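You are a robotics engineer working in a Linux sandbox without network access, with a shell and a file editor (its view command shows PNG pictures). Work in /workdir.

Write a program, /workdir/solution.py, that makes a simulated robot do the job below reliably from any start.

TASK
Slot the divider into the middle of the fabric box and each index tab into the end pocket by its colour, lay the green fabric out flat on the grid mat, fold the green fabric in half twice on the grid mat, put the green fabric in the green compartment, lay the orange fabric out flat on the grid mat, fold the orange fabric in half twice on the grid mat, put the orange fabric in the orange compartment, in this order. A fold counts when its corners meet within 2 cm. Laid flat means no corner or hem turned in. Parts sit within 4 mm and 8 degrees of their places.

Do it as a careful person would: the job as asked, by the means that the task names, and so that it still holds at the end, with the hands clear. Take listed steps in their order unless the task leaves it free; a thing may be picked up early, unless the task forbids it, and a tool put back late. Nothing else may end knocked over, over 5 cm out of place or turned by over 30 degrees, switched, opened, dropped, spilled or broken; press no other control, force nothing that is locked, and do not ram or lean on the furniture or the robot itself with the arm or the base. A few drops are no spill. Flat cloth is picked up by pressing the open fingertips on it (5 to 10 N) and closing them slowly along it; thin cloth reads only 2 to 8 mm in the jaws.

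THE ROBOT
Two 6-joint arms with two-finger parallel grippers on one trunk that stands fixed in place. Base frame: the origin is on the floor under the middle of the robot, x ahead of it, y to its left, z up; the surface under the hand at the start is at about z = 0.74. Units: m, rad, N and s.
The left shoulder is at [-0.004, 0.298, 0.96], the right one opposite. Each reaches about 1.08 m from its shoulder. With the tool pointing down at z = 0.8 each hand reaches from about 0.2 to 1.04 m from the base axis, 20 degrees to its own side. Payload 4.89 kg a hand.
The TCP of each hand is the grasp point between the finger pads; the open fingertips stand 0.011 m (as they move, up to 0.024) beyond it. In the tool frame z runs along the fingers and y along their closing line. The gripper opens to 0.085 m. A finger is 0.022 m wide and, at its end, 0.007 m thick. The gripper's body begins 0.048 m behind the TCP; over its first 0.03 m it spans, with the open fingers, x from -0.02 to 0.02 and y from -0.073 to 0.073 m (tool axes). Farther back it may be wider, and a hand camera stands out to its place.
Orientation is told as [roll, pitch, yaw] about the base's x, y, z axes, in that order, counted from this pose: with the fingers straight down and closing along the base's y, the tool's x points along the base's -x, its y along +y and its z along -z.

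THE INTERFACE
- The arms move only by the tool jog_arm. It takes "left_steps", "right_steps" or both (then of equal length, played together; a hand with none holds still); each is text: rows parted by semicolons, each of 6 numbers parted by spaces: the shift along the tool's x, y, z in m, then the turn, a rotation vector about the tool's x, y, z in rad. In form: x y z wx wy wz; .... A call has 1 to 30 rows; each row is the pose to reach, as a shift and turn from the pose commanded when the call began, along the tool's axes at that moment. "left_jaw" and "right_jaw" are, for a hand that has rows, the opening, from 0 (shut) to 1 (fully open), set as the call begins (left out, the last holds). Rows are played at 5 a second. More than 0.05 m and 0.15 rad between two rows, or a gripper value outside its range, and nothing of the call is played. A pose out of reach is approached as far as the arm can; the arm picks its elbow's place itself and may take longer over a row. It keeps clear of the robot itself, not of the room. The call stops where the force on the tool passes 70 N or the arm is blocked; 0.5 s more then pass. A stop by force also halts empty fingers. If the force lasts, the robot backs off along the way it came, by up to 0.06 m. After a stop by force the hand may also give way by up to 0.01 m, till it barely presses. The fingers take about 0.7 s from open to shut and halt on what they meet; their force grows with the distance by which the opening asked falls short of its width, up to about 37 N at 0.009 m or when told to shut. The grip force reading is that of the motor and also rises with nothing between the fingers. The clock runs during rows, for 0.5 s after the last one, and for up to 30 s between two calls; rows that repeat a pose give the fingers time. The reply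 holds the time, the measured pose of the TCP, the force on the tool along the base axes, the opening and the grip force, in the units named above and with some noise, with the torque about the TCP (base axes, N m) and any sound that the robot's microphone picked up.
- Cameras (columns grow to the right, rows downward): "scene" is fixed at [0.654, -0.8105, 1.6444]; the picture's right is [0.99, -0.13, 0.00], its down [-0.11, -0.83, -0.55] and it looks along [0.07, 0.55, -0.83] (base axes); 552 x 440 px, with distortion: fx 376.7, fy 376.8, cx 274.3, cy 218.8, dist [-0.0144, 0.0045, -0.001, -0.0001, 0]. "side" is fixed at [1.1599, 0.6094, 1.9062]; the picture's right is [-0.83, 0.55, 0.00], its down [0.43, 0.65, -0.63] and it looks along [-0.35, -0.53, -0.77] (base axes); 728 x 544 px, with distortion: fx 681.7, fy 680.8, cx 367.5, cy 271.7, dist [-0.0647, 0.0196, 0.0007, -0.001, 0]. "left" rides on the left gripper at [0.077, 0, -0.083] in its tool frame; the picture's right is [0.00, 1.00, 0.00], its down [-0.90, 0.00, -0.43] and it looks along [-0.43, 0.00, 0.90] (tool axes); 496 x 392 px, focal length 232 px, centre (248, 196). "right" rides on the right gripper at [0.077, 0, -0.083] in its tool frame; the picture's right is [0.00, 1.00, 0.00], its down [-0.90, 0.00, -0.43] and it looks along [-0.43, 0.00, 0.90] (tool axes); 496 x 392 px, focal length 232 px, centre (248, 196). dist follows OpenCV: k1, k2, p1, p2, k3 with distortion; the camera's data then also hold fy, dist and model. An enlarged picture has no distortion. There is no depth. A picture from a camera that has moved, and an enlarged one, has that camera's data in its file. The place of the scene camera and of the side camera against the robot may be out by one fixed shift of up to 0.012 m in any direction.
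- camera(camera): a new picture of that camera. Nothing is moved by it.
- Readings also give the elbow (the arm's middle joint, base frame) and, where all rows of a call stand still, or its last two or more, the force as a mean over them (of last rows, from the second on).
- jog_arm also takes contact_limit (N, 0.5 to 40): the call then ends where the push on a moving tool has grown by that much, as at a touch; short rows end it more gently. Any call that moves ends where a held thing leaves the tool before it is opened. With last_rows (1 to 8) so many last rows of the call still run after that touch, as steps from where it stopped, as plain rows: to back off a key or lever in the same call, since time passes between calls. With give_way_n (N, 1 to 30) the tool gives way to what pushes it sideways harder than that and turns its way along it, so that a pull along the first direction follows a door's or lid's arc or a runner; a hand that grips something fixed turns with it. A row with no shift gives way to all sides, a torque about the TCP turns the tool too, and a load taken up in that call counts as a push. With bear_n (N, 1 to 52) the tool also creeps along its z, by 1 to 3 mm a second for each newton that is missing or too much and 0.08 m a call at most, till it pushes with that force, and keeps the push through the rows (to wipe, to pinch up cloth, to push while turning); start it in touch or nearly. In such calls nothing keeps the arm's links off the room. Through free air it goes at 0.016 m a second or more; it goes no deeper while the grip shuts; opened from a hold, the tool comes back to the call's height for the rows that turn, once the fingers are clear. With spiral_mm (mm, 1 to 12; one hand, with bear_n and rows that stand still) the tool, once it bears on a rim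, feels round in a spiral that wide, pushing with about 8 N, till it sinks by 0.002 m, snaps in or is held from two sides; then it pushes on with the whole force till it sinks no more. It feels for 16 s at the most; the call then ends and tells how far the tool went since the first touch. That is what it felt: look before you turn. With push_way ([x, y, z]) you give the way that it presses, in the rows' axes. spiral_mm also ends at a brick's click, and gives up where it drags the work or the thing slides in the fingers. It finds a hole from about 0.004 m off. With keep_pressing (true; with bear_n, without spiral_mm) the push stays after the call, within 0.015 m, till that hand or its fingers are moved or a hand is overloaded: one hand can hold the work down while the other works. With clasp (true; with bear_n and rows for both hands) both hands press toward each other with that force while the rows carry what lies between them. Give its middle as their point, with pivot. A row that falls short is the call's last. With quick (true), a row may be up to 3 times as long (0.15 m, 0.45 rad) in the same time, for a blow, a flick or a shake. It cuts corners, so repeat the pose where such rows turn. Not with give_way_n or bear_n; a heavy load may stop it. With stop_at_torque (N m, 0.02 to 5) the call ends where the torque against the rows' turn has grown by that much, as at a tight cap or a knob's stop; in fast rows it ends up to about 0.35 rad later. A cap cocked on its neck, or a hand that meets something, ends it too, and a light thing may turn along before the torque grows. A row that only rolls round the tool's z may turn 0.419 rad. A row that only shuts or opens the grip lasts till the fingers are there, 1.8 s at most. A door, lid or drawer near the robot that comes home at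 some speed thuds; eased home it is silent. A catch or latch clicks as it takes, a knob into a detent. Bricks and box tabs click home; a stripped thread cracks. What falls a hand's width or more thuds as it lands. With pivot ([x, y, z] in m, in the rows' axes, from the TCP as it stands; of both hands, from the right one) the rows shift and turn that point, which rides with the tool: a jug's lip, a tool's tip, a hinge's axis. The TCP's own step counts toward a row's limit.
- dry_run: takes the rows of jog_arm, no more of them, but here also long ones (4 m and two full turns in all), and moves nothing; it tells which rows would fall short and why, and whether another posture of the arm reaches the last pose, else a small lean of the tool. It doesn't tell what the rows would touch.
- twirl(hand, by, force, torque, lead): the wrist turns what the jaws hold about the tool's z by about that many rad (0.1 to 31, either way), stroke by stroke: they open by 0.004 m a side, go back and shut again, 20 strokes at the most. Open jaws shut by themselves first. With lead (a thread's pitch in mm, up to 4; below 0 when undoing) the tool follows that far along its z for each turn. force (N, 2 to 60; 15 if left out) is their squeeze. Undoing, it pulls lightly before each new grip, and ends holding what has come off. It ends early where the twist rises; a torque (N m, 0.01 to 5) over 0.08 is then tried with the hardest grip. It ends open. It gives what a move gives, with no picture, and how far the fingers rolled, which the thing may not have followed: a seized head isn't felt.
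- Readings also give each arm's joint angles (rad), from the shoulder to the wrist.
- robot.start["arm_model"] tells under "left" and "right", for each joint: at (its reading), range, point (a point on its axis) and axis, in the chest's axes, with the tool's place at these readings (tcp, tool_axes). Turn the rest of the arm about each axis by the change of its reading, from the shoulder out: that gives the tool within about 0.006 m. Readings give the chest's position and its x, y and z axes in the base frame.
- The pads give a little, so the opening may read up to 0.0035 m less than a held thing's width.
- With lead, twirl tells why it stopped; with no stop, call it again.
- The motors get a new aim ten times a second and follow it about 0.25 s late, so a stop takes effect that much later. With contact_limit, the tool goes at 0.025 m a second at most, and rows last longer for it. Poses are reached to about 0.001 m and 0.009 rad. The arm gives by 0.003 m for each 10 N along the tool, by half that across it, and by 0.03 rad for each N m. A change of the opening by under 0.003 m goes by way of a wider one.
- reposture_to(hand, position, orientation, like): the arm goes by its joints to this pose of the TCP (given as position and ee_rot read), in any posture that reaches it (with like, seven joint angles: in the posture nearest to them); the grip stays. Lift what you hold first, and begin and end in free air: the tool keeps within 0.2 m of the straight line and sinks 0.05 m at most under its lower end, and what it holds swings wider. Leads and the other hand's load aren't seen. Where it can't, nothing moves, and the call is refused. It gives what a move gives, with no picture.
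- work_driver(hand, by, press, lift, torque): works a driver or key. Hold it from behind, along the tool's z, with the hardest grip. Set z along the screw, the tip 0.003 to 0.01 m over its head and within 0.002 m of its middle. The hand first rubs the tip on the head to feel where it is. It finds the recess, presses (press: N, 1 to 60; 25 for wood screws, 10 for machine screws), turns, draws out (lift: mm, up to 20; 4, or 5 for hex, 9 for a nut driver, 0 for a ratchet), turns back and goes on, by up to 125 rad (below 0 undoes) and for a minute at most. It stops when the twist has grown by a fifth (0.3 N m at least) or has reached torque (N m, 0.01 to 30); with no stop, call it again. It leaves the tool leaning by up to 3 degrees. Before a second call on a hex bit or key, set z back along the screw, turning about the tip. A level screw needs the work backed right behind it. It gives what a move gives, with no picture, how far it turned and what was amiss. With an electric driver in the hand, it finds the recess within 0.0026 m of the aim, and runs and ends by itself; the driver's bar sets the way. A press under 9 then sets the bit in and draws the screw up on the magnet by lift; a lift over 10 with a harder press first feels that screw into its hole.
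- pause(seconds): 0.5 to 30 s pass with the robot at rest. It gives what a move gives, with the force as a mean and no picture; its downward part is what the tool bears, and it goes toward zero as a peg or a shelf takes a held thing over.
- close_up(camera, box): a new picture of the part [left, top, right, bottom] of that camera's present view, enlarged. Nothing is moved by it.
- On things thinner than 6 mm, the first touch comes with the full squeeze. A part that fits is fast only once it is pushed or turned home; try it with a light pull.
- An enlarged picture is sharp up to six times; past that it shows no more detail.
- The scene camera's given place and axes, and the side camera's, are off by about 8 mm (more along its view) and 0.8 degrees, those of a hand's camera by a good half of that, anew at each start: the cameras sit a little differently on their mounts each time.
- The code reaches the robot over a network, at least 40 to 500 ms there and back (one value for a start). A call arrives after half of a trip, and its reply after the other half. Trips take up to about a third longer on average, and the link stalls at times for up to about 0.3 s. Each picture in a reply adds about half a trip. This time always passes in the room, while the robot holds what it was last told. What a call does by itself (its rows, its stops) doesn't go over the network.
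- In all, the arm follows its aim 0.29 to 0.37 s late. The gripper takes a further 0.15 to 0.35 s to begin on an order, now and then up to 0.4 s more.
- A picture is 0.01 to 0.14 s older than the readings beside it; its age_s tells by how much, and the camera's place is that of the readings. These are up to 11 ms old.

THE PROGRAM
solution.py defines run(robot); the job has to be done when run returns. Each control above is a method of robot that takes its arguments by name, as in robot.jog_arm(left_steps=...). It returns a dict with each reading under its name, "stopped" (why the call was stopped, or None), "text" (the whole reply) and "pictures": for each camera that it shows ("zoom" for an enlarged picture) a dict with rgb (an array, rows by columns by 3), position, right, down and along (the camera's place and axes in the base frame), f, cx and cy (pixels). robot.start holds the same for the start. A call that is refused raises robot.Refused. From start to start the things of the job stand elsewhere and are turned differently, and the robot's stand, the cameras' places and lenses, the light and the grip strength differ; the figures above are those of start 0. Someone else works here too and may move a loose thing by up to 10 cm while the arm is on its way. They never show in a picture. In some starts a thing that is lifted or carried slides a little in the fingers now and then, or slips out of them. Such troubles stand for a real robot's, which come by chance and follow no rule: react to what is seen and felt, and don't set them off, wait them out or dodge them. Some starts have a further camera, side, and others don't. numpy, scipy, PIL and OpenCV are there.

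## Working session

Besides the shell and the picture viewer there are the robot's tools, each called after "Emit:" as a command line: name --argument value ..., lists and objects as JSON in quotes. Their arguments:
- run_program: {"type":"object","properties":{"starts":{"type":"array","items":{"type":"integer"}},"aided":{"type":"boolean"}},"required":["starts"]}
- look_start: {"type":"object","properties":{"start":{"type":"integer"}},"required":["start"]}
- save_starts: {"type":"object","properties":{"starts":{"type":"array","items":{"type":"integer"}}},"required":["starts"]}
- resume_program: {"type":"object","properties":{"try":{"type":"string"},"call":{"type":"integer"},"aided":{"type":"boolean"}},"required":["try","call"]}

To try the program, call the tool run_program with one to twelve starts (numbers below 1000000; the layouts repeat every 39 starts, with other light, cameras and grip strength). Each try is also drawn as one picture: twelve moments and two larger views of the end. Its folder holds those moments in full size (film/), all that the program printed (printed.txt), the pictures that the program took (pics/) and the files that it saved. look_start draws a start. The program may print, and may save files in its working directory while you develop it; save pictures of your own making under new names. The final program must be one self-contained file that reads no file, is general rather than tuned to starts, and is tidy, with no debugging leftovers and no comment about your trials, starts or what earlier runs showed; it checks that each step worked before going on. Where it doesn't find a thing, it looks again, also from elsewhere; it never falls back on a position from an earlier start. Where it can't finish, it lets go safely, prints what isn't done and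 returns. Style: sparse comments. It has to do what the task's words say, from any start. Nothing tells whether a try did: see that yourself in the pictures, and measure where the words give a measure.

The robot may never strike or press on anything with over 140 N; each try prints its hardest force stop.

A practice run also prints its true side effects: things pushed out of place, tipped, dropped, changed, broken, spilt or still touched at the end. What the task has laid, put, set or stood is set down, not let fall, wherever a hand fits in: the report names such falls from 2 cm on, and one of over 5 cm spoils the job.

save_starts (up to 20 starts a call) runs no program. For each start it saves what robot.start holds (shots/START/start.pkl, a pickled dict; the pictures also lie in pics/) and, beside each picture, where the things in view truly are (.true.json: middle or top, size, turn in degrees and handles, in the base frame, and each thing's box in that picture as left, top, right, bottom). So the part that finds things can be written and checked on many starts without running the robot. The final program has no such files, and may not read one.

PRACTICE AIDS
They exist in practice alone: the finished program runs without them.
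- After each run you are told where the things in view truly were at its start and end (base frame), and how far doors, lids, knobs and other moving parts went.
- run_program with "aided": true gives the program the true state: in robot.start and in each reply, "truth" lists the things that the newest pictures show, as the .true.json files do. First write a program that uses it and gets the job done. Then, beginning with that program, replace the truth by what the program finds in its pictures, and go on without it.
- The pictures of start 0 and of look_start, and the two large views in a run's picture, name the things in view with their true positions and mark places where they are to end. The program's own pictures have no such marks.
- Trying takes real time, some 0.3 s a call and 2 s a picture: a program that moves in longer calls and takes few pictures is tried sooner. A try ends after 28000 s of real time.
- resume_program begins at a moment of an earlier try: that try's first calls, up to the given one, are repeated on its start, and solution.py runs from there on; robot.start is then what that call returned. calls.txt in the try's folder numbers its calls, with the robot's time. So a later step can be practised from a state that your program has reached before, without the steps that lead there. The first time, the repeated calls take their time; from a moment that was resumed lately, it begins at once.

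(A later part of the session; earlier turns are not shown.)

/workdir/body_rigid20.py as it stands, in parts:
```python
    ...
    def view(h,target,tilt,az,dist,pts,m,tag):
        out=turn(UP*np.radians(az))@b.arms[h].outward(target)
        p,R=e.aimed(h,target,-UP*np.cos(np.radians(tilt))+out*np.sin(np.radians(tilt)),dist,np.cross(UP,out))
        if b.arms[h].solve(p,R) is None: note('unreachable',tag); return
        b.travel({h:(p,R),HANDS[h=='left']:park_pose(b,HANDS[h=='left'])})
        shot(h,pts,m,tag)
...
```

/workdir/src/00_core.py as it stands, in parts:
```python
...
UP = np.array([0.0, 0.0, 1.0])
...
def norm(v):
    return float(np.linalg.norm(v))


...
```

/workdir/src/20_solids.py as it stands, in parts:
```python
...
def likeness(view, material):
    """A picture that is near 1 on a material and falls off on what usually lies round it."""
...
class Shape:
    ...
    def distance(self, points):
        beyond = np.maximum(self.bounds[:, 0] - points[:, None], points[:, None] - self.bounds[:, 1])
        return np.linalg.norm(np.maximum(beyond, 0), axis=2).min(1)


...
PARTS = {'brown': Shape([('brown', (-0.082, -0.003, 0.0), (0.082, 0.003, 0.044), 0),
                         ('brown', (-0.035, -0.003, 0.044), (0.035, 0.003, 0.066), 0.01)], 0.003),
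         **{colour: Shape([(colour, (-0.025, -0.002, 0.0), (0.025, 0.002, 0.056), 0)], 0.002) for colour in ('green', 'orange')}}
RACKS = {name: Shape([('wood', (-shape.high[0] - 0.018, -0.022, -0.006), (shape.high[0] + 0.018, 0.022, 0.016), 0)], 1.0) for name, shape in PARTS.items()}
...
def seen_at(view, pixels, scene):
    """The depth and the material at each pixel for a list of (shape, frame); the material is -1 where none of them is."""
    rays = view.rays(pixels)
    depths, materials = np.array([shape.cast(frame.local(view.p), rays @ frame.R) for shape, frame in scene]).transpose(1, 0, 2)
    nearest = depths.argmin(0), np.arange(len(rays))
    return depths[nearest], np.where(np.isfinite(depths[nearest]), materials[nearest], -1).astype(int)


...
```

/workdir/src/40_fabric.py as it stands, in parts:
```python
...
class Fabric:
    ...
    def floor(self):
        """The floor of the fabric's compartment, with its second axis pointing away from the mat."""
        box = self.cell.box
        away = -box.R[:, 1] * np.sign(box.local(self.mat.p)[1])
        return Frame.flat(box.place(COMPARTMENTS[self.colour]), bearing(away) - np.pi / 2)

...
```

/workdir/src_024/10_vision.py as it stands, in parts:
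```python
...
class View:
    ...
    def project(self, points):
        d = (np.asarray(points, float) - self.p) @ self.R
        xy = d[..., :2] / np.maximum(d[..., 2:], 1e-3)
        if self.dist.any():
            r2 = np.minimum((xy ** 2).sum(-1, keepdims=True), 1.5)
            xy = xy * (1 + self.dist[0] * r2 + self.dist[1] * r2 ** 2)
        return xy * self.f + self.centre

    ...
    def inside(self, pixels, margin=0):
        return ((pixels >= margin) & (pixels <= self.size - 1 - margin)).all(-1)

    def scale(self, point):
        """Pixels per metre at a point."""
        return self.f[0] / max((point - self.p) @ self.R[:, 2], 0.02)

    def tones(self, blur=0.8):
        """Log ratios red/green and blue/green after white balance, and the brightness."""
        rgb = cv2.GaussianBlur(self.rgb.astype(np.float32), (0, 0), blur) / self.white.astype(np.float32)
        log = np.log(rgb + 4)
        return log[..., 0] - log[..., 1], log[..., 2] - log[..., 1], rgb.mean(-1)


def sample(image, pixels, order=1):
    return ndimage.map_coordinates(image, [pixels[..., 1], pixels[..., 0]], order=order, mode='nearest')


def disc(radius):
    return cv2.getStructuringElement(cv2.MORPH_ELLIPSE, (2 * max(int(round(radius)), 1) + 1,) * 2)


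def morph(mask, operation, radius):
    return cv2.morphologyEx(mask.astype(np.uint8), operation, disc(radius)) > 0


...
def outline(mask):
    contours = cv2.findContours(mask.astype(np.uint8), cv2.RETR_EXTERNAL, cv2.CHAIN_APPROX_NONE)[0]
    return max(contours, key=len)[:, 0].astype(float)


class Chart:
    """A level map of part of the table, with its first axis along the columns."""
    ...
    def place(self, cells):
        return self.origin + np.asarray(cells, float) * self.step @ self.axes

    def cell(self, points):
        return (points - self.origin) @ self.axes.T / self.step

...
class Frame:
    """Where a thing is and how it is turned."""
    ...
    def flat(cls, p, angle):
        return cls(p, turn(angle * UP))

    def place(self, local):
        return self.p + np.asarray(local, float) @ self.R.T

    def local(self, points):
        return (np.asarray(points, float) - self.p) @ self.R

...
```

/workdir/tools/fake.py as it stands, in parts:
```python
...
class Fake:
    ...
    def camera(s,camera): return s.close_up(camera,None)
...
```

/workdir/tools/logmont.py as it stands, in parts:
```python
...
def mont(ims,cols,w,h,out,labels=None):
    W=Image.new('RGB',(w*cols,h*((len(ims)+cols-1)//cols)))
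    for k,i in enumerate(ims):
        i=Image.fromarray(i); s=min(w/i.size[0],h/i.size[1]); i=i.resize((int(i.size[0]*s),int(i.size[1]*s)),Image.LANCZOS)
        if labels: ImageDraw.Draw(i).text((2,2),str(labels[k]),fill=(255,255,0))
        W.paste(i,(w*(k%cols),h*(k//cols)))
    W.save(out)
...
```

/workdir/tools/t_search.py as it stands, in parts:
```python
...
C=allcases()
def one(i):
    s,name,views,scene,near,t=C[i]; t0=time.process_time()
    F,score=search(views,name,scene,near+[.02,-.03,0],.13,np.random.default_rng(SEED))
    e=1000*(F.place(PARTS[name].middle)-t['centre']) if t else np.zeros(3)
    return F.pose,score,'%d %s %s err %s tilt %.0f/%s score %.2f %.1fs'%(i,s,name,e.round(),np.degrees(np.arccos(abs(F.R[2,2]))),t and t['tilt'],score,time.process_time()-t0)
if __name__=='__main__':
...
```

```bash
cd /workdir/tools; cat > t_cases.py <<'E'
from t_search import *
for i,(s,name,views,scene,near,t) in enumerate(C):
    box=scene[0][1]
    if t: print(i,s,name,(1000*box.local(t['centre'])).round(),'tilt',t['tilt'],'yaw',t.get('turn',t.get('yaw')),t.get('size'), 'rack',[(1000*box.local(f.p)).round()[:2] for sh,f in scene if sh is RACKS['brown']])
    else: print(i,s,name,None)
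print(C[0][5])
E
python3 t_cases.py; cd ..; grep -l "not in the fingers" runs/02[245]_start*/notes.txt | head -30
```

```text
0 0 green [-125.  -48.   35.] tilt 0 yaw -100.0 [0.05, 0.004, 0.056] rack [array([ 196., -363.])]
1 0 orange [175.  -0.  57.] tilt 57 yaw -99.0 [0.05, 0.004, 0.056] rack [array([ 196., -364.])]
2 1 brown [ 1.  5. 63.] tilt 17 yaw -99.0 [0.164, 0.006, 0.066] rack [array([ 211., -294.])]
3 1 green [-120.    1.    9.] tilt 90 yaw -96.0 [0.05, 0.004, 0.056] rack [array([ 211., -295.])]
4 1 orange [118.  51.  10.] tilt 90 yaw 167.0 [0.05, 0.004, 0.056] rack [array([ 211., -295.])]
5 2 brown [ 275. -260.   16.] tilt 112 yaw -125.0 [0.164, 0.006, 0.066] rack [array([ 249., -250.])]
6 2 green [-126.  -22.   10.] tilt 90 yaw -131.0 [0.05, 0.004, 0.056] rack [array([ 249., -251.])]
7 2 orange [185. -42.  30.] tilt 0 yaw -106.0 [0.05, 0.004, 0.056] rack [array([ 249., -251.])]
8 3 green [ 149. -232.    1.] tilt 90 yaw -137.0 [0.05, 0.004, 0.056] rack [array([ 252., -237.])]
9 3 orange [196. 186.  30.] tilt 0 yaw -100.0 [0.05, 0.004, 0.056] rack [array([ 251., -237.])]
10 4 brown [43. -9. 34.] tilt 91 yaw -96.0 [0.164, 0.006, 0.066] rack [array([ 186., -333.])]
11 4 green [-336.   -2. -736.] tilt 90 yaw -99.0 [0.05, 0.004, 0.056] rack [array([ 186., -333.])]
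12 4 orange [176.   2.  59.] tilt 47 yaw -100.0 [0.05, 0.004, 0.056] rack [array([ 186., -333.])]
13 5 brown [ 1. -3. 40.] tilt 0 yaw -99.0 [0.164, 0.006, 0.066] rack [array([ 206., -296.])]
14 5 green [-139.    5.   32.] tilt 90 yaw 72.0 [0.05, 0.004, 0.056] rack [array([ 206., -296.])]
15 5 orange [180. -86.  26.] tilt 90 yaw 142.0 [0.05, 0.004, 0.056] rack [array([ 207., -298.])]
16 6 green [-137.  -23.   10.] tilt 90 yaw 168.0 [0.05, 0.004, 0.056] rack [array([ 212., -330.])]
17 6 orange [ 245. -296.   16.] tilt 113 yaw -109.0 [0.05, 0.004, 0.056] rack [array([ 212., -330.])]
18 7 brown [-0.  1. 61.] tilt 16 yaw -98.0 [0.164, 0.006, 0.066] rack [array([ 211., -328.])]
19 7 green [ -34. -349.    2.] tilt 90 yaw -100.0 [0.05, 0.004, 0.056] rack [array([ 213., -329.])]
20 7 orange [ 110. -323.    2.] tilt 90 yaw 10.0 [0.05, 0.004, 0.056] rack [array([ 213., -330.])]
21 9 green [-122.  -49.   35.] tilt 0 yaw -101.0 [0.05, 0.004, 0.056] rack [array([ 197., -256.])]
22 9 orange [110.   4.   8.] tilt 90 yaw -70.0 [0.05, 0.004, 0.056] rack [array([ 198., -256.])]
23 10 brown [ 44. -20.  65.] tilt 19 yaw -99.0 [0.164, 0.006, 0.066] rack [array([ 208., -243.])]
24 10 green [ 160. -292.   34.] tilt 0 yaw -102.0 [0.05, 0.004, 0.056] rack [array([ 209., -243.])]
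25 10 orange [258.  27.   3.] tilt 90 yaw 68.0 [0.05, 0.004, 0.056] rack [array([ 210., -243.])]
26 11 brown [ 222. -259.   40.] tilt 0 yaw -124.0 [0.164, 0.006, 0.066] rack [array([ 224., -259.])]
27 11 green [-88. -38.  33.] tilt 90 yaw -104.0 [0.05, 0.004, 0.056] rack [array([ 224., -260.])]
28 11 orange [228. -85.   4.] tilt 90 yaw -2.0 [0.05, 0.004, 0.056] rack [array([ 225., -260.])]
29 14 brown [31. -6. 62.] tilt 17 yaw -103.0 [0.164, 0.006, 0.066] rack [array([ 226., -264.])]
30 14 green [-138.   30.   10.] tilt 90 yaw 175.0 [0.05, 0.004, 0.056] rack [array([ 227., -264.])]
31 14 orange [ 204. -252.   23.] tilt 90 yaw 23.0 [0.05, 0.004, 0.056] rack [array([ 227., -264.])]
{'name': 'green index tab', 'centre': [0.675, 0.027, 0.774], 'size': [0.05, 0.004, 0.056], 'yaw': -100.0, 'tilt': 0, 'foot_top_z': [0.746, 0.802]}
runs/022_start10/notes.txt
runs/022_start31/notes.txt
runs/022_start4/notes.txt
runs/022_start5/notes.txt
runs/022_start6/notes.txt
runs/022_start7/notes.txt
runs/022_start9/notes.txt
runs/024_start100/notes.txt
runs/024_start105/notes.txt
runs/024_start107/notes.txt
runs/025_start114/notes.txt
runs/025_start115/notes.txt
```

```bash
cd /workdir; for f in $(grep -l "not in the fingers" runs/02[245]_start*/notes.txt); do echo "== $f"; grep -n -B2 -A4 -E "TROUBLE the (divider|green index tab|orange index tab) is not in the fingers" $f | cut -c1-190 | head -24; done 2>&1 | head -150
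```

```text
== runs/022_start10/notes.txt
9-[30 57 #10] gripped 0.0061 [-0.2  0.7  0.1] 20.0
10-[35 65 #10] DROPPED brown
11:[36 66 #10] TROUBLE the divider is not in the fingers
12-[42 75 #12] box [0.8058 0.0564 0.7387] -8.8 0.84
13-[46 82 #14] inspect brown [np.float64(0.96), np.float64(0.91), np.float64(0.13), np.float64(0.07)] (array([ 0.9724, -0.181 ,  0.7914]), np.float64(81.8), array([-0., -0.,  1.]))
14-[48 89 #15] last look brown [-0.4 -0.5 -0. ] 0.91
15-[54 98 #15] gripped 0.0062 [0.6 0.1 0.4] 25.0
== runs/022_start31/notes.txt
8-[24 48 #10] last look brown [ 0.2  0.3 -0. ] 0.74
9-[30 57 #10] gripped 0.0057 [ 0.1 -0.7  0.3] 20.0
10:[32 59 #10] TROUBLE the divider is not in the fingers
11-[38 69 #12] box [0.8043 0.0572 0.7376] -8.7 0.85
12-[42 76 #14] inspect brown [np.float64(0.1), np.float64(0.21), np.float64(0.2), np.float64(0.1)] (array([ 0.9944, -0.1455,  0.7743]), np.float64(29.9), array([-0., -0.,  1.]))
13-[46 88 #16] inspect brown [np.float64(0.17), np.float64(0.15), np.float64(0.13), np.float64(0.16)] (array([ 0.7783, -0.5838,  0.7747]), np.float64(33.7), array([-0.01, -0.1 ,  0.99]))
14-[50 99 #18] inspect brown [np.float64(0.2), np.float64(0.19), np.float64(0.09), np.float64(0.17)] (array([ 0.9952, -0.1407,  0.7721]), np.float64(47.1), array([-0.,  0.,  1.]))
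== runs/022_start4/notes.txt
9-[30 70 #10] gripped 0.0061 [-1.1 -0.1  0.7] 0.0
10-[35 81 #10] DROPPED brown
11:[36 83 #10] TROUBLE the divider is not in the fingers
12-[42 94 #12] box [0.8043 0.056  0.7387] -8.8 0.80
13-[46 103 #14] inspect brown [np.float64(0.84), np.float64(0.53), np.float64(0.09), np.float64(0.42)] (array([ 0.862 , -0.1737,  0.7421]), np.float64(-103.6), array([-0.,  1.,  0.]))
14-[48 111 #15] last look brown [-0.8 -0.2  0. ] 0.99
15-[55 125 #15] gripped 0.044 [-1.4 -0.3  3.6] 0.0
== runs/022_start5/notes.txt
9-[30 55 #10] gripped 0.006 [ 0.2  0.1 -0.5] 5.0
10-[35 65 #10] DROPPED brown
11:[36 66 #10] TROUBLE the divider is not in the fingers
12-[42 75 #12] box [0.8029 0.057  0.7381] -8.7 0.83
13-[46 82 #14] inspect brown [np.float64(0.8), np.float64(0.14), np.float64(0.1), np.float64(0.09)] (array([ 0.8993, -0.1313,  0.7405]), np.float64(20.3), array([-0.,  1., -0.]))
14-[48 87 #15] last look brown [ 0.6 -0.1 -0.9] 0.99
15-[55 98 #15] gripped 0.0443 [-0.4  0.1  3.1] 0.0
== runs/022_start6/notes.txt
20-[53 96 #15] gripped 0.0501 [ 0.3  0.4 -0.3] 0.0
21-[58 106 #15] DROPPED green
22:[59 107 #15] TROUBLE the green index tab is not in the fingers
23-[65 117 #17] box [0.8025 0.0567 0.7386] -8.8 0.85
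24-[69 124 #19] inspect green [np.float64(0.88), np.float64(0.84), 0.0, np.float64(0.33)] (array([ 0.7958, -0.1734,  0.7662]), np.float64(76.5), array([-0., -0.,  1.]))
25-[71 131 #20] last look green [-0.7  0.  -0.3] 1.00
26-[77 140 #20] gripped 0.0497 [ 0.7  0.2 -0.4] 0.0
== runs/022_start7/notes.txt
31-[76 138 #20] gripped 0.0501 [0.3 0.7 2.9] 40.0
32-[81 147 #20] DROPPED orange
33:[82 148 #20] TROUBLE the orange index tab is not in the fingers
34-[88 158 #22] box [0.8049 0.0552 0.7395] -8.9 0.85
35-[92 165 #24] inspect orange [np.float64(0.94), np.float64(0.16), np.float64(0.47), np.float64(0.21)] (array([ 0.9476, -0.1385,  0.7668]), np.float64(85.0), array([-0., -0.,  1.]))
36-[94 168 #25] last look orange [ 0.3  0.5 -0.2] 0.98
37-[100 177 #25] gripped 0.05 [-0.4 -0.2  0.1] 40.0
38:[105 187 #25] TROUBLE the orange index tab is not in the fingers
39-[111 197 #27] box [0.8046 0.0546 0.7398] -8.9 0.82
40-[115 205 #29] inspect orange [0.0, np.float64(0.09), np.float64(0.36), 0.0, 0.0] (array([ 0.9461, -0.1347,  0.772 ]), np.float64(95.7), array([-0., -0.,  1.]))
41-[119 212 #31] inspect orange [np.float64(0.94), np.float64(0.18), np.float64(0.22), np.float64(0.47)] (array([ 0.949, -0.139,  0.767]), np.float64(84.9), array([-0., -0.,  1.]))
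42-[121 215 #32] last look orange [ 0.5  0.3 -0.4] 0.98
== runs/022_start9/notes.txt
20-[53 92 #15] gripped 0.0499 [-0.8 -0.2 -0.4] 0.0
21-[58 101 #15] DROPPED green
22:[59 102 #15] TROUBLE the green index tab is not in the fingers
23-[65 112 #17] box [0.8029 0.0558 0.7386] -8.6 0.74
24-[69 120 #19] inspect green [np.float64(0.1), np.float64(0.29), np.float64(0.53), np.float64(0.2), 0.0] (array([0.7024, 0.1089, 0.7663]), np.float64(70.6), array([-0.,  0.,  1.]))
25-[73 126 #21] inspect green [np.float64(0.1), np.float64(0.26), np.float64(0.58), np.float64(0.7), 0.0] (array([0.7036, 0.1093, 0.766 ]), np.float64(71.0), array([ 0., -0.,  1.]))
26-[75 131 #22] last look green [-0.  0.  0.] 0.00
== runs/024_start100/notes.txt
7-[24 61 #10] last look brown [-0.5  0.5 -0. ] 0.59
8-[30 73 #10] gripped 0.0058 [ 1.1 -0.4 -0.3] 5.0
9:[31 74 #10] TROUBLE the divider is not in the fingers
10-[37 86 #12] box [0.8028 0.0551 0.7383] -8.9 0.84
11-[41 96 #14] inspect brown [np.float64(0.6), np.float64(0.15), np.float64(0.31), np.float64(0.11)] (array([ 0.964 , -0.295 ,  0.7745]), np.float64(85.9), array([ 0.03, -0.18,  0.98]))
12-[43 104 #15] last look brown [-0.3  1.7  0.3] 0.48
13-[49 116 #15] gripped 0.006 [-2.1  0.3  3.7] 10.0
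== runs/024_start105/notes.txt
17-[52 97 #15] gripped 0.05 [ 0.  -0.5 -1.2] 0.0
18-[56 108 #15] OFF right 0.0029 0.004 stopped in row 17 (right hand): the held thing left the tool; the commanded pose is now the measured one
19:[56 108 #15] TROUBLE the green index tab is not in the fingers
20-[62 119 #17] box [0.8069 0.057  0.7388] -9.2 0.79
21-[66 126 #19] inspect green [0.0, 0.0, np.float64(0.2), np.float64(0.19), 0.0] (array([0.6341, 0.0128, 0.797 ]), np.float64(67.7), array([ 0., -0.,  1.]))
22-[70 133 #21] inspect green [0.0, 0.0, 0.0, 0.0] (array([0.6692, 0.1069, 0.7716]), np.float64(56.2), array([0., 0., 1.]))
23-[74 139 #23] inspect green [np.float64(0.22), np.float64(0.17), 0.0, 0.0, 0.0] (array([0.6606, 0.0533, 0.7957]), np.float64(-3.8), array([ 0., -0.,  1.]))
== runs/024_start107/notes.txt
8-[30 59 #10] gripped 0.0061 [ 0.4 -0.9  0.9] 0.0
9-[34 68 #10] OFF right 0.0531 0.037 stopped in row 13 (right hand): the held thing left the tool; the commanded pose is now the measured one
10:[34 68 #10] TROUBLE the divider is not in the fingers
11-[40 78 #12] box [0.8062 0.0561 0.7392] -9.2 0.82
12-[44 85 #14] inspect brown [np.float64(0.43), np.float64(0.12), np.float64(0.05), np.float64(0.33), np.float64(0.33)] (array([ 0.9443, -0.057 ,  0.772 ]), np.float64(171.2), array([ 0., -0
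13-[48 98 #16] inspect brown [np.float64(0.14), np.float64(0.16), np.float64(0.14), np.float64(0.2)] (array([ 0.8038, -0.5378,  0.775 ]), np.float64(96.7), array([-0., -0.,  1.]))
14-[60 128 #22] inspect brown [np.float64(0.2), np.float64(0.29), np.float64(0.1), np.float64(0.2)] (array([ 0.886 , -0.22  ,  0.8044]), np.float64(66.8), array([ 0., -0.,  1.]))
== runs/025_start114/notes.txt
27-[80 158 #22] gripped 0.05 [-0.1  0.4  0.4] 0.0
28-[81 161 #22] OFF right 0.0007 0.000 stopped in row 2 (right hand): the held thing left the tool; the commanded pose is now the measured one
29:[81 161 #22] TROUBLE the green index tab is not in the fingers
30-[87 173 #24] box [0.8021 0.0557 0.7384] -8.7 0.83
31-[91 181 #26] inspect green [np.float64(0.87), np.float64(0.87), np.float64(0.34), np.float64(0.49)] (array([ 0.7313, -0.1766,  0.7663]), np.float64(80.9), array([-0., -0.,  1.]))
32-[93 188 #27] last look green [-0.4 -0.3 -0.3] 0.99
33-[99 198 #27] gripped 0.0499 [ 0.1 -0.1 -0.7] 0.0
== runs/025_start115/notes.txt
17-[52 94 #15] gripped 0.0504 [-0.2 -0.5  0.3] 0.0
18-[53 96 #15] OFF right 0.0014 0.002 stopped in row 2 (right hand): the held thing left the tool; the commanded pose is now the measured one
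19:[53 96 #15] TROUBLE the green index tab is not in the fingers
20-[59 108 #17] box [0.8002 0.0565 0.7387] -8.7 0.68
21-[63 115 #19] inspect green [np.float64(0.62), np.float64(0.21), np.float64(0.33), np.float64(0.28)] (array([ 0.929 , -0.2063,  0.7722]), np.float64(70.9), array([-0., -0.,  1.]))
22-[65 122 #20] last look green [-0.5  0.6 -0.1] 0.67
23-[69 129 #20] gripped 0.0501 [ 0.   0.9 -0.6] 0.0
```

```bash
cd /workdir; cp src/22_loose.py /tmp/22_old.py; cat > src/22_loose.py <<'E'


class Outline:
    """Points on a part's face, on its rim and round it, about its middle."""

    def __init__(self, shape):
        self.half = shape.high[1]
        near = np.abs(shape.points[:, 1] - self.half) < 1e-6
        points, along = shape.points[near] * [1, 0, 1], shape.tangents[near]
        out = np.cross(along, [0, 1, 0]) * 0.006
        gaps = np.array([shape.distance(points + k * out) for k in (1, -1)])
        keep = np.flatnonzero(gaps.max(0) > 0.001)[::3]
        self.rim, self.along = points[keep] - shape.middle, along[keep]
        self.ring = self.rim + 1.2 * (out * np.sign(gaps[0] - gaps[1])[:, None])[keep]
        grid = np.array(list(itertools.product(np.arange(shape.low[0] + 0.005, shape.high[0], 0.0099), [0.0], np.arange(0.005, shape.high[2], 0.0092))))
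        self.face = grid[shape.distance(grid + 0.004 * UP) == 0] - shape.middle


class Evidence:
    """What a view shows of a loose part, coarsely and finely: its colour and the edges that nothing known explains."""
    BLURS = (4.0, 2.0, 0.7)

    def __init__(self, view, name, scene, near):
        self.view, size, mm = view, tuple(view.size), view.scale(near) / 1000
        pixels = np.stack(np.meshgrid(*(np.arange(0.5, n, 2) for n in size)), -1)
        depth, material = (cv2.resize(np.float32(layer).reshape(pixels.shape[:2]), size, interpolation=cv2.INTER_NEAREST)
                           for layer in seen_at(view, pixels.reshape(-1, 2), scene))
        self.depth = depth + 0.003
        alike = morph(np.isin(material, [1] if name == 'green' else [2, 3]), cv2.MORPH_DILATE, 1.5 * mm)
        colour = np.minimum(likeness(view, name) / 0.8, 1)
        fresh, face = ~alike * colour, np.where(alike, 0.75, 1.4) * colour - 0.4
        unknown = cv2.morphologyEx(material, cv2.MORPH_GRADIENT, disc(1.5 * mm)) == 0
        log = np.log(view.rgb.astype(np.float32) + 12)
        log = cv2.GaussianBlur(log, (0, 0), max(0.6 * mm, 0.9)) - cv2.GaussianBlur(log, (0, 0), 2.5 * mm)
        across, down = (cv2.Sobel(log, -1, *order) * mm / 8 for order in ((1, 0), (0, 1)))
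        slopes = np.array([np.linalg.norm(across * np.sin(a) - down * np.cos(a), axis=2) for a in np.arange(8) * np.pi / 8])
        edges = np.tanh(np.maximum(slopes - 0.6 * slopes.max(0) - 0.004, 0) / 0.02) * unknown
        self.levels = []
        for blur in self.BLURS:
            soft = lambda image: cv2.GaussianBlur(np.float32(image), (0, 0), 0.6 * blur * mm)
            rims = [soft(cv2.dilate(np.float32(layer), disc(0.7 * blur * mm))) for layer in edges]
            self.levels.append((soft(face - edges.max(0)), soft(fresh), np.array(rims)))

    def read(self, points):
        """The pixel of each point, its row and column, and whether it is in sight."""
        pixels = self.view.project(points)
        columns, rows = np.moveaxis(np.clip(np.round(pixels), 0, self.view.size - 1).astype(int), -1, 0)
        return pixels, (rows, columns), self.view.inside(pixels) & (np.linalg.norm(points - self.view.p, axis=-1) < self.depth[rows, columns])

    def rate(self, outline, p, R, level):
        """How well each pose's face and rim are borne out, and how squarely it faces the camera."""
        face, fresh, rims = self.levels[level]
        facing = ((self.view.p - p) * R[..., 1]).sum(1) / np.linalg.norm(self.view.p - p, axis=1)
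        placed = lambda points: (p + np.sign(facing)[:, None] * outline.half * R[..., 1])[:, None] + points @ R.transpose(0, 2, 1)
        mean = lambda values, seen: (values * seen).mean(1) / np.maximum(seen.mean(1), 0.7)
        _, at, seen = self.read(placed(outline.face))
        score = mean(face[at], seen)
        _, at, seen = self.read(placed(outline.ring))
        score -= 0.6 * mean(fresh[at], seen)
        pixels, at, seen = self.read(placed(outline.rim))
        along = self.view.project(placed(outline.rim + 0.001 * outline.along)) - pixels
        way = np.round(np.arctan2(along[..., 1], along[..., 0]) * 8 / np.pi).astype(int) % 8
        return score + mean(rims[(way,) + at], seen), np.abs(facing) + 0.15


class Search:
    """Looks for a loose part in any stance near a point of the table."""

    def __init__(self, views, name, scene, near):
        self.shape, self.outline, self.near = PARTS[name], Outline(PARTS[name]), near
        self.evidence = [Evidence(view, name, scene, near) for view in views]
        self.chart = Chart(near, (0.25, 0.25), 0.002)
        tops = np.zeros(self.chart.points.shape[:2], np.float32)
        for shape, frame in scene:
            for corners in frame.place(shape.corners).reshape(-1, 8, 3):
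                block = cv2.fillConvexPoly(tops * 0, cv2.convexHull(np.round(self.chart.cell(corners)).astype(np.int32)), corners[:, 2].max() - near[2])
                tops = np.maximum(tops, block)
        self.tops, self.floor = tops + near[2], cv2.erode(tops, disc(14)) + near[2]

    def lowest(self, R):
        return ((self.shape.corners - self.shape.middle) @ R[:, 2].T).min(0)

    def rate(self, p, R, level):
        """The views' verdict on poses of the part's middle, less for one that floats or sinks into the floor."""
        scores, weights = np.moveaxis([e.rate(self.outline, p, R, level) for e in self.evidence], 1, 0)
        rim = p[:, None] + self.outline.rim @ R.transpose(0, 2, 1)
        floating = (rim[..., 2] - sample(self.tops, self.chart.cell(rim), 0)).min(1) - 0.005
        sunk = sample(self.floor, self.chart.cell(p), 0) - p[:, 2] - self.lowest(R) - 0.002
        return np.average(scores, axis=0, weights=weights) - 40 * np.maximum(np.maximum(floating, sunk), 0)

    def score(self, frame):
        return self.rate(frame.place(self.shape.middle)[None], frame.R[None], 2)[0]

    def seeds(self, chance, half, count, tilts):
        """Poses where the views show the part's colour; with given tilts, they rest on the floor."""
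        places = self.near + chance.uniform([-half, -half, 0], [half, half, 0.075], (10 * count, 3))
        angles = np.column_stack([chance.uniform(0, 2 * np.pi, (10 * count, 3))])
        if tilts:
            angles[:, :2] = np.array(tilts)[chance.integers(0, len(tilts), 10 * count)] * np.pi / 2
        R = Rotation.from_euler('yxz', angles).as_matrix()
        if tilts:
            places[:, 2] = sample(self.floor, self.chart.cell(places), 0) - self.lowest(R)
        sights = [(e.levels[0], e.read(places)) for e in self.evidence]
        worth = np.prod([np.where(seen, face[at] + 0.3, 0.3).clip(0.05) for (face, _, _), (_, at, seen) in sights], axis=0) ** 2
        picks = chance.choice(len(places), count, p=worth / worth.sum(), replace=False)
        return places[picks], R[picks]

    def best(self, chance, half):
        """The likeliest frame for each kind of stance: flat, on an edge, and any."""
        frames = []
        for tilts in ([(0, 1), (0, 3)], [(0, 0), (0, 0), (1, 0)], None):
            p, R = self.seeds(chance, half, 4000, tilts)
            freedom = [0.6, 0.6, 0.1, 0.1, 0.1, 0.5] if tilts else [0.5] * 6
            for level, count, step in ((0, 100, 0.005), (1, 30, 0.002), (2, 12, 0.0008)):
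                scores = self.rate(p, R, level)
                keep = np.argsort(-scores)[:count]
                p, R, scores = p[keep], R[keep], scores[keep]
                for _ in range(70):
                    moves = chance.normal(0, step, (count, 6)) * (chance.random((count, 6)) < freedom)
                    q, Q = p + moves[:, :3], Rotation.from_rotvec(moves[:, 3:] / 0.04).as_matrix() @ R
                    q[:, 2] += self.lowest(R) - self.lowest(Q)
                    trial = self.rate(q, Q, level)
                    better = trial > scores
                    p[better], R[better], scores[better] = q[better], Q[better], trial[better]
            frames.append(Frame(p[scores.argmax()] - R[scores.argmax()] @ self.shape.middle, R[scores.argmax()]))
        return frames
E
cd tools; python3 - <<'E'
s=open('t_search.py').read()
s=s.replace("""    F,score=search(views,name,scene,near+[.02,-.03,0],.13,np.random.default_rng(SEED))
""","""    S=Search(views,name,scene,near+[.02,-.03,0]); Fs=S.best(np.random.default_rng(SEED),.13); sc=[S.score(F) for F in Fs]; F,score=Fs[int(np.argmax(sc))],max(sc)
""").replace("score %.2f %.1fs'","score %s %.1fs'").replace("t and t['tilt'],score,","t and t['tilt'],np.round(sc,2),")
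open('t_search.py','w').write(s)
E
time OMP_NUM_THREADS=1 python3 t_search.py
```

```text
0 0 green err [ 3. -1.  2.] tilt 10/0 score [0.59 0.93 0.93] 12.3s
1 0 orange err [ 8. -0. -6.] tilt 60/57 score [0.7  0.57 1.52] 12.3s
2 1 brown err [ 70. -69. -14.] tilt 84/17 score [0.54 0.59 0.65] 17.3s
3 1 green err [-1. -1.  1.] tilt 84/90 score [0.96 0.7  0.96] 11.5s
4 1 orange err [-1.  0. -1.] tilt 89/90 score [1.06 0.62 1.05] 12.3s
5 2 brown err [ 0. -1. -2.] tilt 75/112 score [1.62 1.07 1.64] 17.5s
6 2 green err [ 0. -3.  2.] tilt 85/90 score [0.97 0.68 0.97] 12.1s
7 2 orange err [-33. 108. -23.] tilt 90/0 score [0.73 0.55 0.71] 11.4s
8 3 green err [ 1.  0. -0.] tilt 90/90 score [1.83 1.22 1.83] 11.4s
9 3 orange err [ 4.  1. -0.] tilt 1/0 score [1.08 1.71 1.71] 9.0s
10 4 brown err [ 1. -4. -2.] tilt 88/91 score [0.92 0.67 1.01] 15.8s
11 4 green err [142. -74. 812.] tilt 47/90 score [0.11 0.13 0.65] 8.6s
12 4 orange err [ 4.  1. -1.] tilt 44/47 score [0.6  0.56 1.58] 11.5s
13 5 brown err [103.  69.  -0.] tilt 1/0 score [0.54 0.67 0.62] 17.3s
14 5 green err [-27. -64.  34.] tilt 84/90 score [0.74 0.77 0.94] 6.7s
15 5 orange err [ 2.  1. -1.] tilt 89/90 score [0.63 1.21 1.12] 9.0s
16 6 green err [-12. -26.  31.] tilt 89/90 score [0.75 0.71 0.8 ] 8.2s
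17 6 orange err [-4.  2. -1.] tilt 64/113 score [1.78 1.2  1.79] 9.3s
18 7 brown err [ 57. -58. -19.] tilt 87/16 score [0.59 0.56 0.6 ] 15.0s
19 7 green err [-1. -1. -0.] tilt 87/90 score [1.77 1.18 1.77] 12.2s
20 7 orange err [-1. -0.  0.] tilt 90/90 score [1.79 0.95 1.79] 8.6s
21 9 green err [ 2. -1. -0.] tilt 8/0 score [0.57 0.99 0.83] 9.6s
22 9 orange err [ 1. -1. -1.] tilt 89/90 score [1.14 0.72 1.14] 10.6s
23 10 brown err [ 58. -44. -11.] tilt 75/19 score [0.65 0.59 0.68] 16.9s
24 10 green err [ 3.  1. -1.] tilt 6/0 score [0.74 1.66 1.69] 10.6s
25 10 orange err [-1. -0.  1.] tilt 86/90 score [1.76 1.16 1.76] 7.2s
26 11 brown err [-1. -5.  6.] tilt 11/0 score [0.45 1.29 1.29] 12.5s
27 11 green err [-1. -2. -2.] tilt 90/90 score [0.68 0.97 0.97] 10.1s
28 11 orange err [-4. -1. -1.] tilt 90/90 score [1.76 1.11 1.77] 11.1s
29 14 brown err [129. -25. -24.] tilt 74/17 score [0.66 0.8  0.85] 13.0s
30 14 green err [-15. -88.  46.] tilt 88/90 score [0.8  0.71 0.88] 6.4s
31 14 orange err [-1.  0. -2.] tilt 87/90 score [1.81 1.17 1.81] 10.5s
real	3m24.241s
user	6m8.956s
sys	0m5.280s
```

```bash
cd /workdir/tools; cat > t_ev.py <<'E'
from t_search import *
ims=[];L=[]
for i in map(int,sys.argv[1:]):
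    s,name,views,scene,near,t=C[i]
    for v in views:
        e=Evidence(v,name,scene,near); c=v.project(near+.02*UP); c=tuple(map(float,np.clip(c,(170,150),v.size-(170,150))))
        im=np.clip(v.rgb*(200/np.percentile(v.rgb,95)),0,255).astype(np.uint8)
        f,fr,r=e.levels[2]
        ev=np.clip(np.dstack([f*255,r.max(0)*255,-f*255]),0,255).astype(np.uint8)
        ims+= [cv2.getRectSubPix(im,(340,300),c),cv2.getRectSubPix(ev,(340,300),c)]; L+=[str(i),'']
mont(ims,6,320,280,'../view/a.png',L)
E
python3 t_ev.py 2 13 7 14 30
```

```text
(no output)
```

View /workdir/view/a.png

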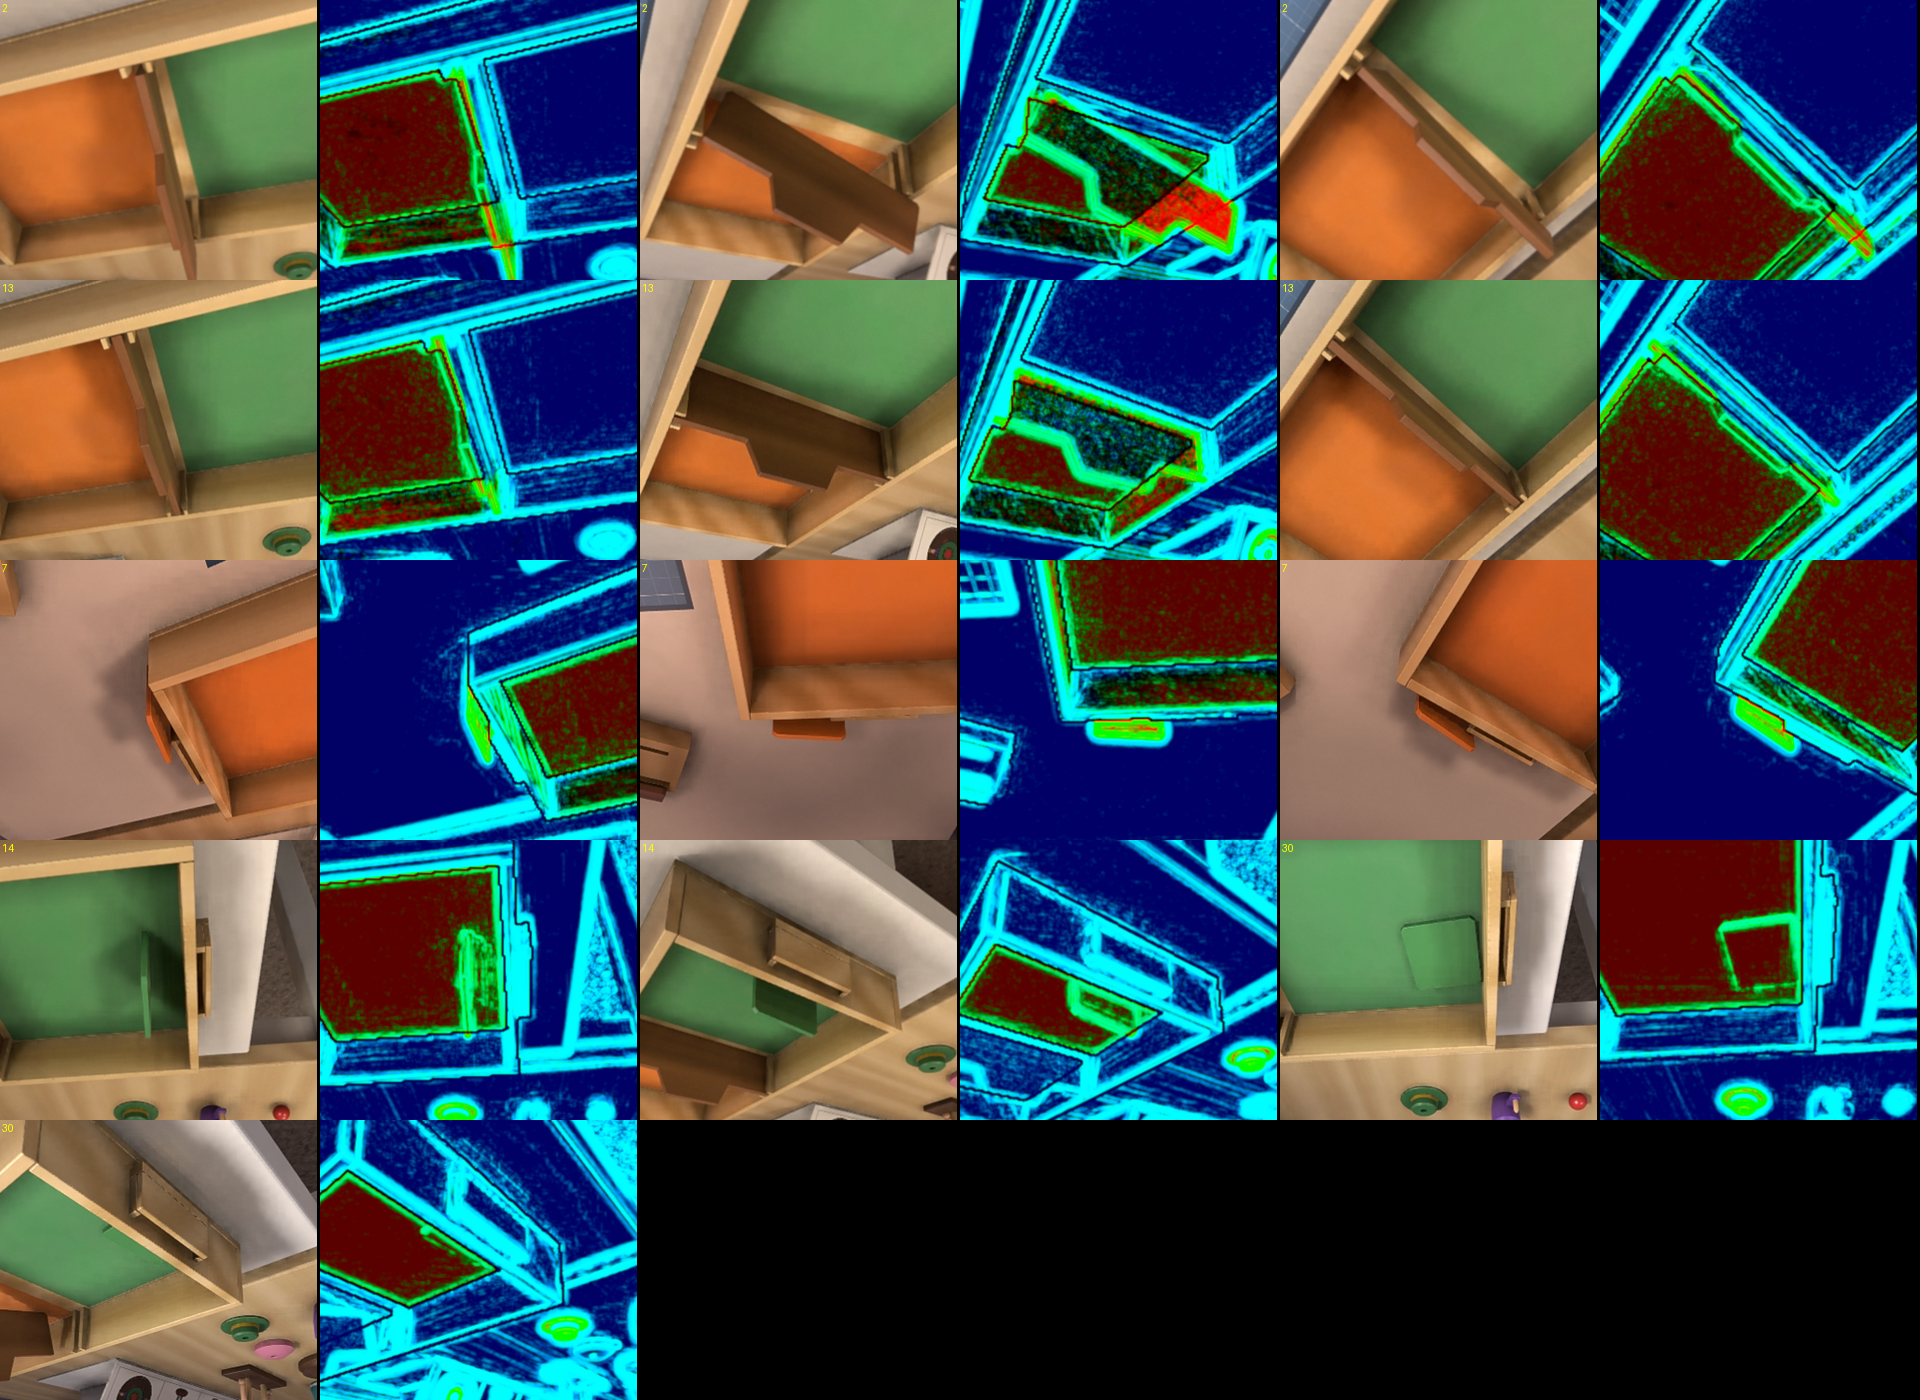

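```bash
cd /workdir/tools; cat > t_tone.py <<'E'
from t_search import *
import matplotlib; matplotlib.use('Agg')
import matplotlib.pyplot as plt
fig,ax=plt.subplots(4,6,figsize=(20,12)); k=0
for i,(s,name,views,scene,near,t) in enumerate(C):
    if name!='green' or s not in ('0','3','6','9'): continue
    for v in views:
        px=np.stack(np.meshgrid(np.arange(2,v.size[0]-2,3.),np.arange(2,v.size[1]-2,3.)),-1).reshape(-1,2)
        d,m=seen_at(v,px,scene); r,b,l=(sample(x,px) for x in v.tones()); l=np.log((l+1)/150)
        for j,y in enumerate((l,b)):
            a=ax.flat[k]; k+=1
            for mm,c in ((0,'y'),(2,'r'),(3,'k')): a.plot(r[m==mm],y[m==mm],'.',color=c,ms=1)
            a.set_xlim(0,1); a.set_ylim(-2 if j==0 else -1.2,.5 if j==0 else 0); a.set_title(s+' '+'lb'[j]); a.grid()
plt.tight_layout(); plt.savefig('../view/a.png',dpi=80)
E
python3 t_tone.py
```

```text
Traceback (most recent call last):
  File "/workdir/tools/t_tone.py", line 2, in <module>
    import matplotlib; matplotlib.use('Agg')
    ^^^^^^^^^^^^^^^^^
ModuleNotFoundError: No module named 'matplotlib'
```

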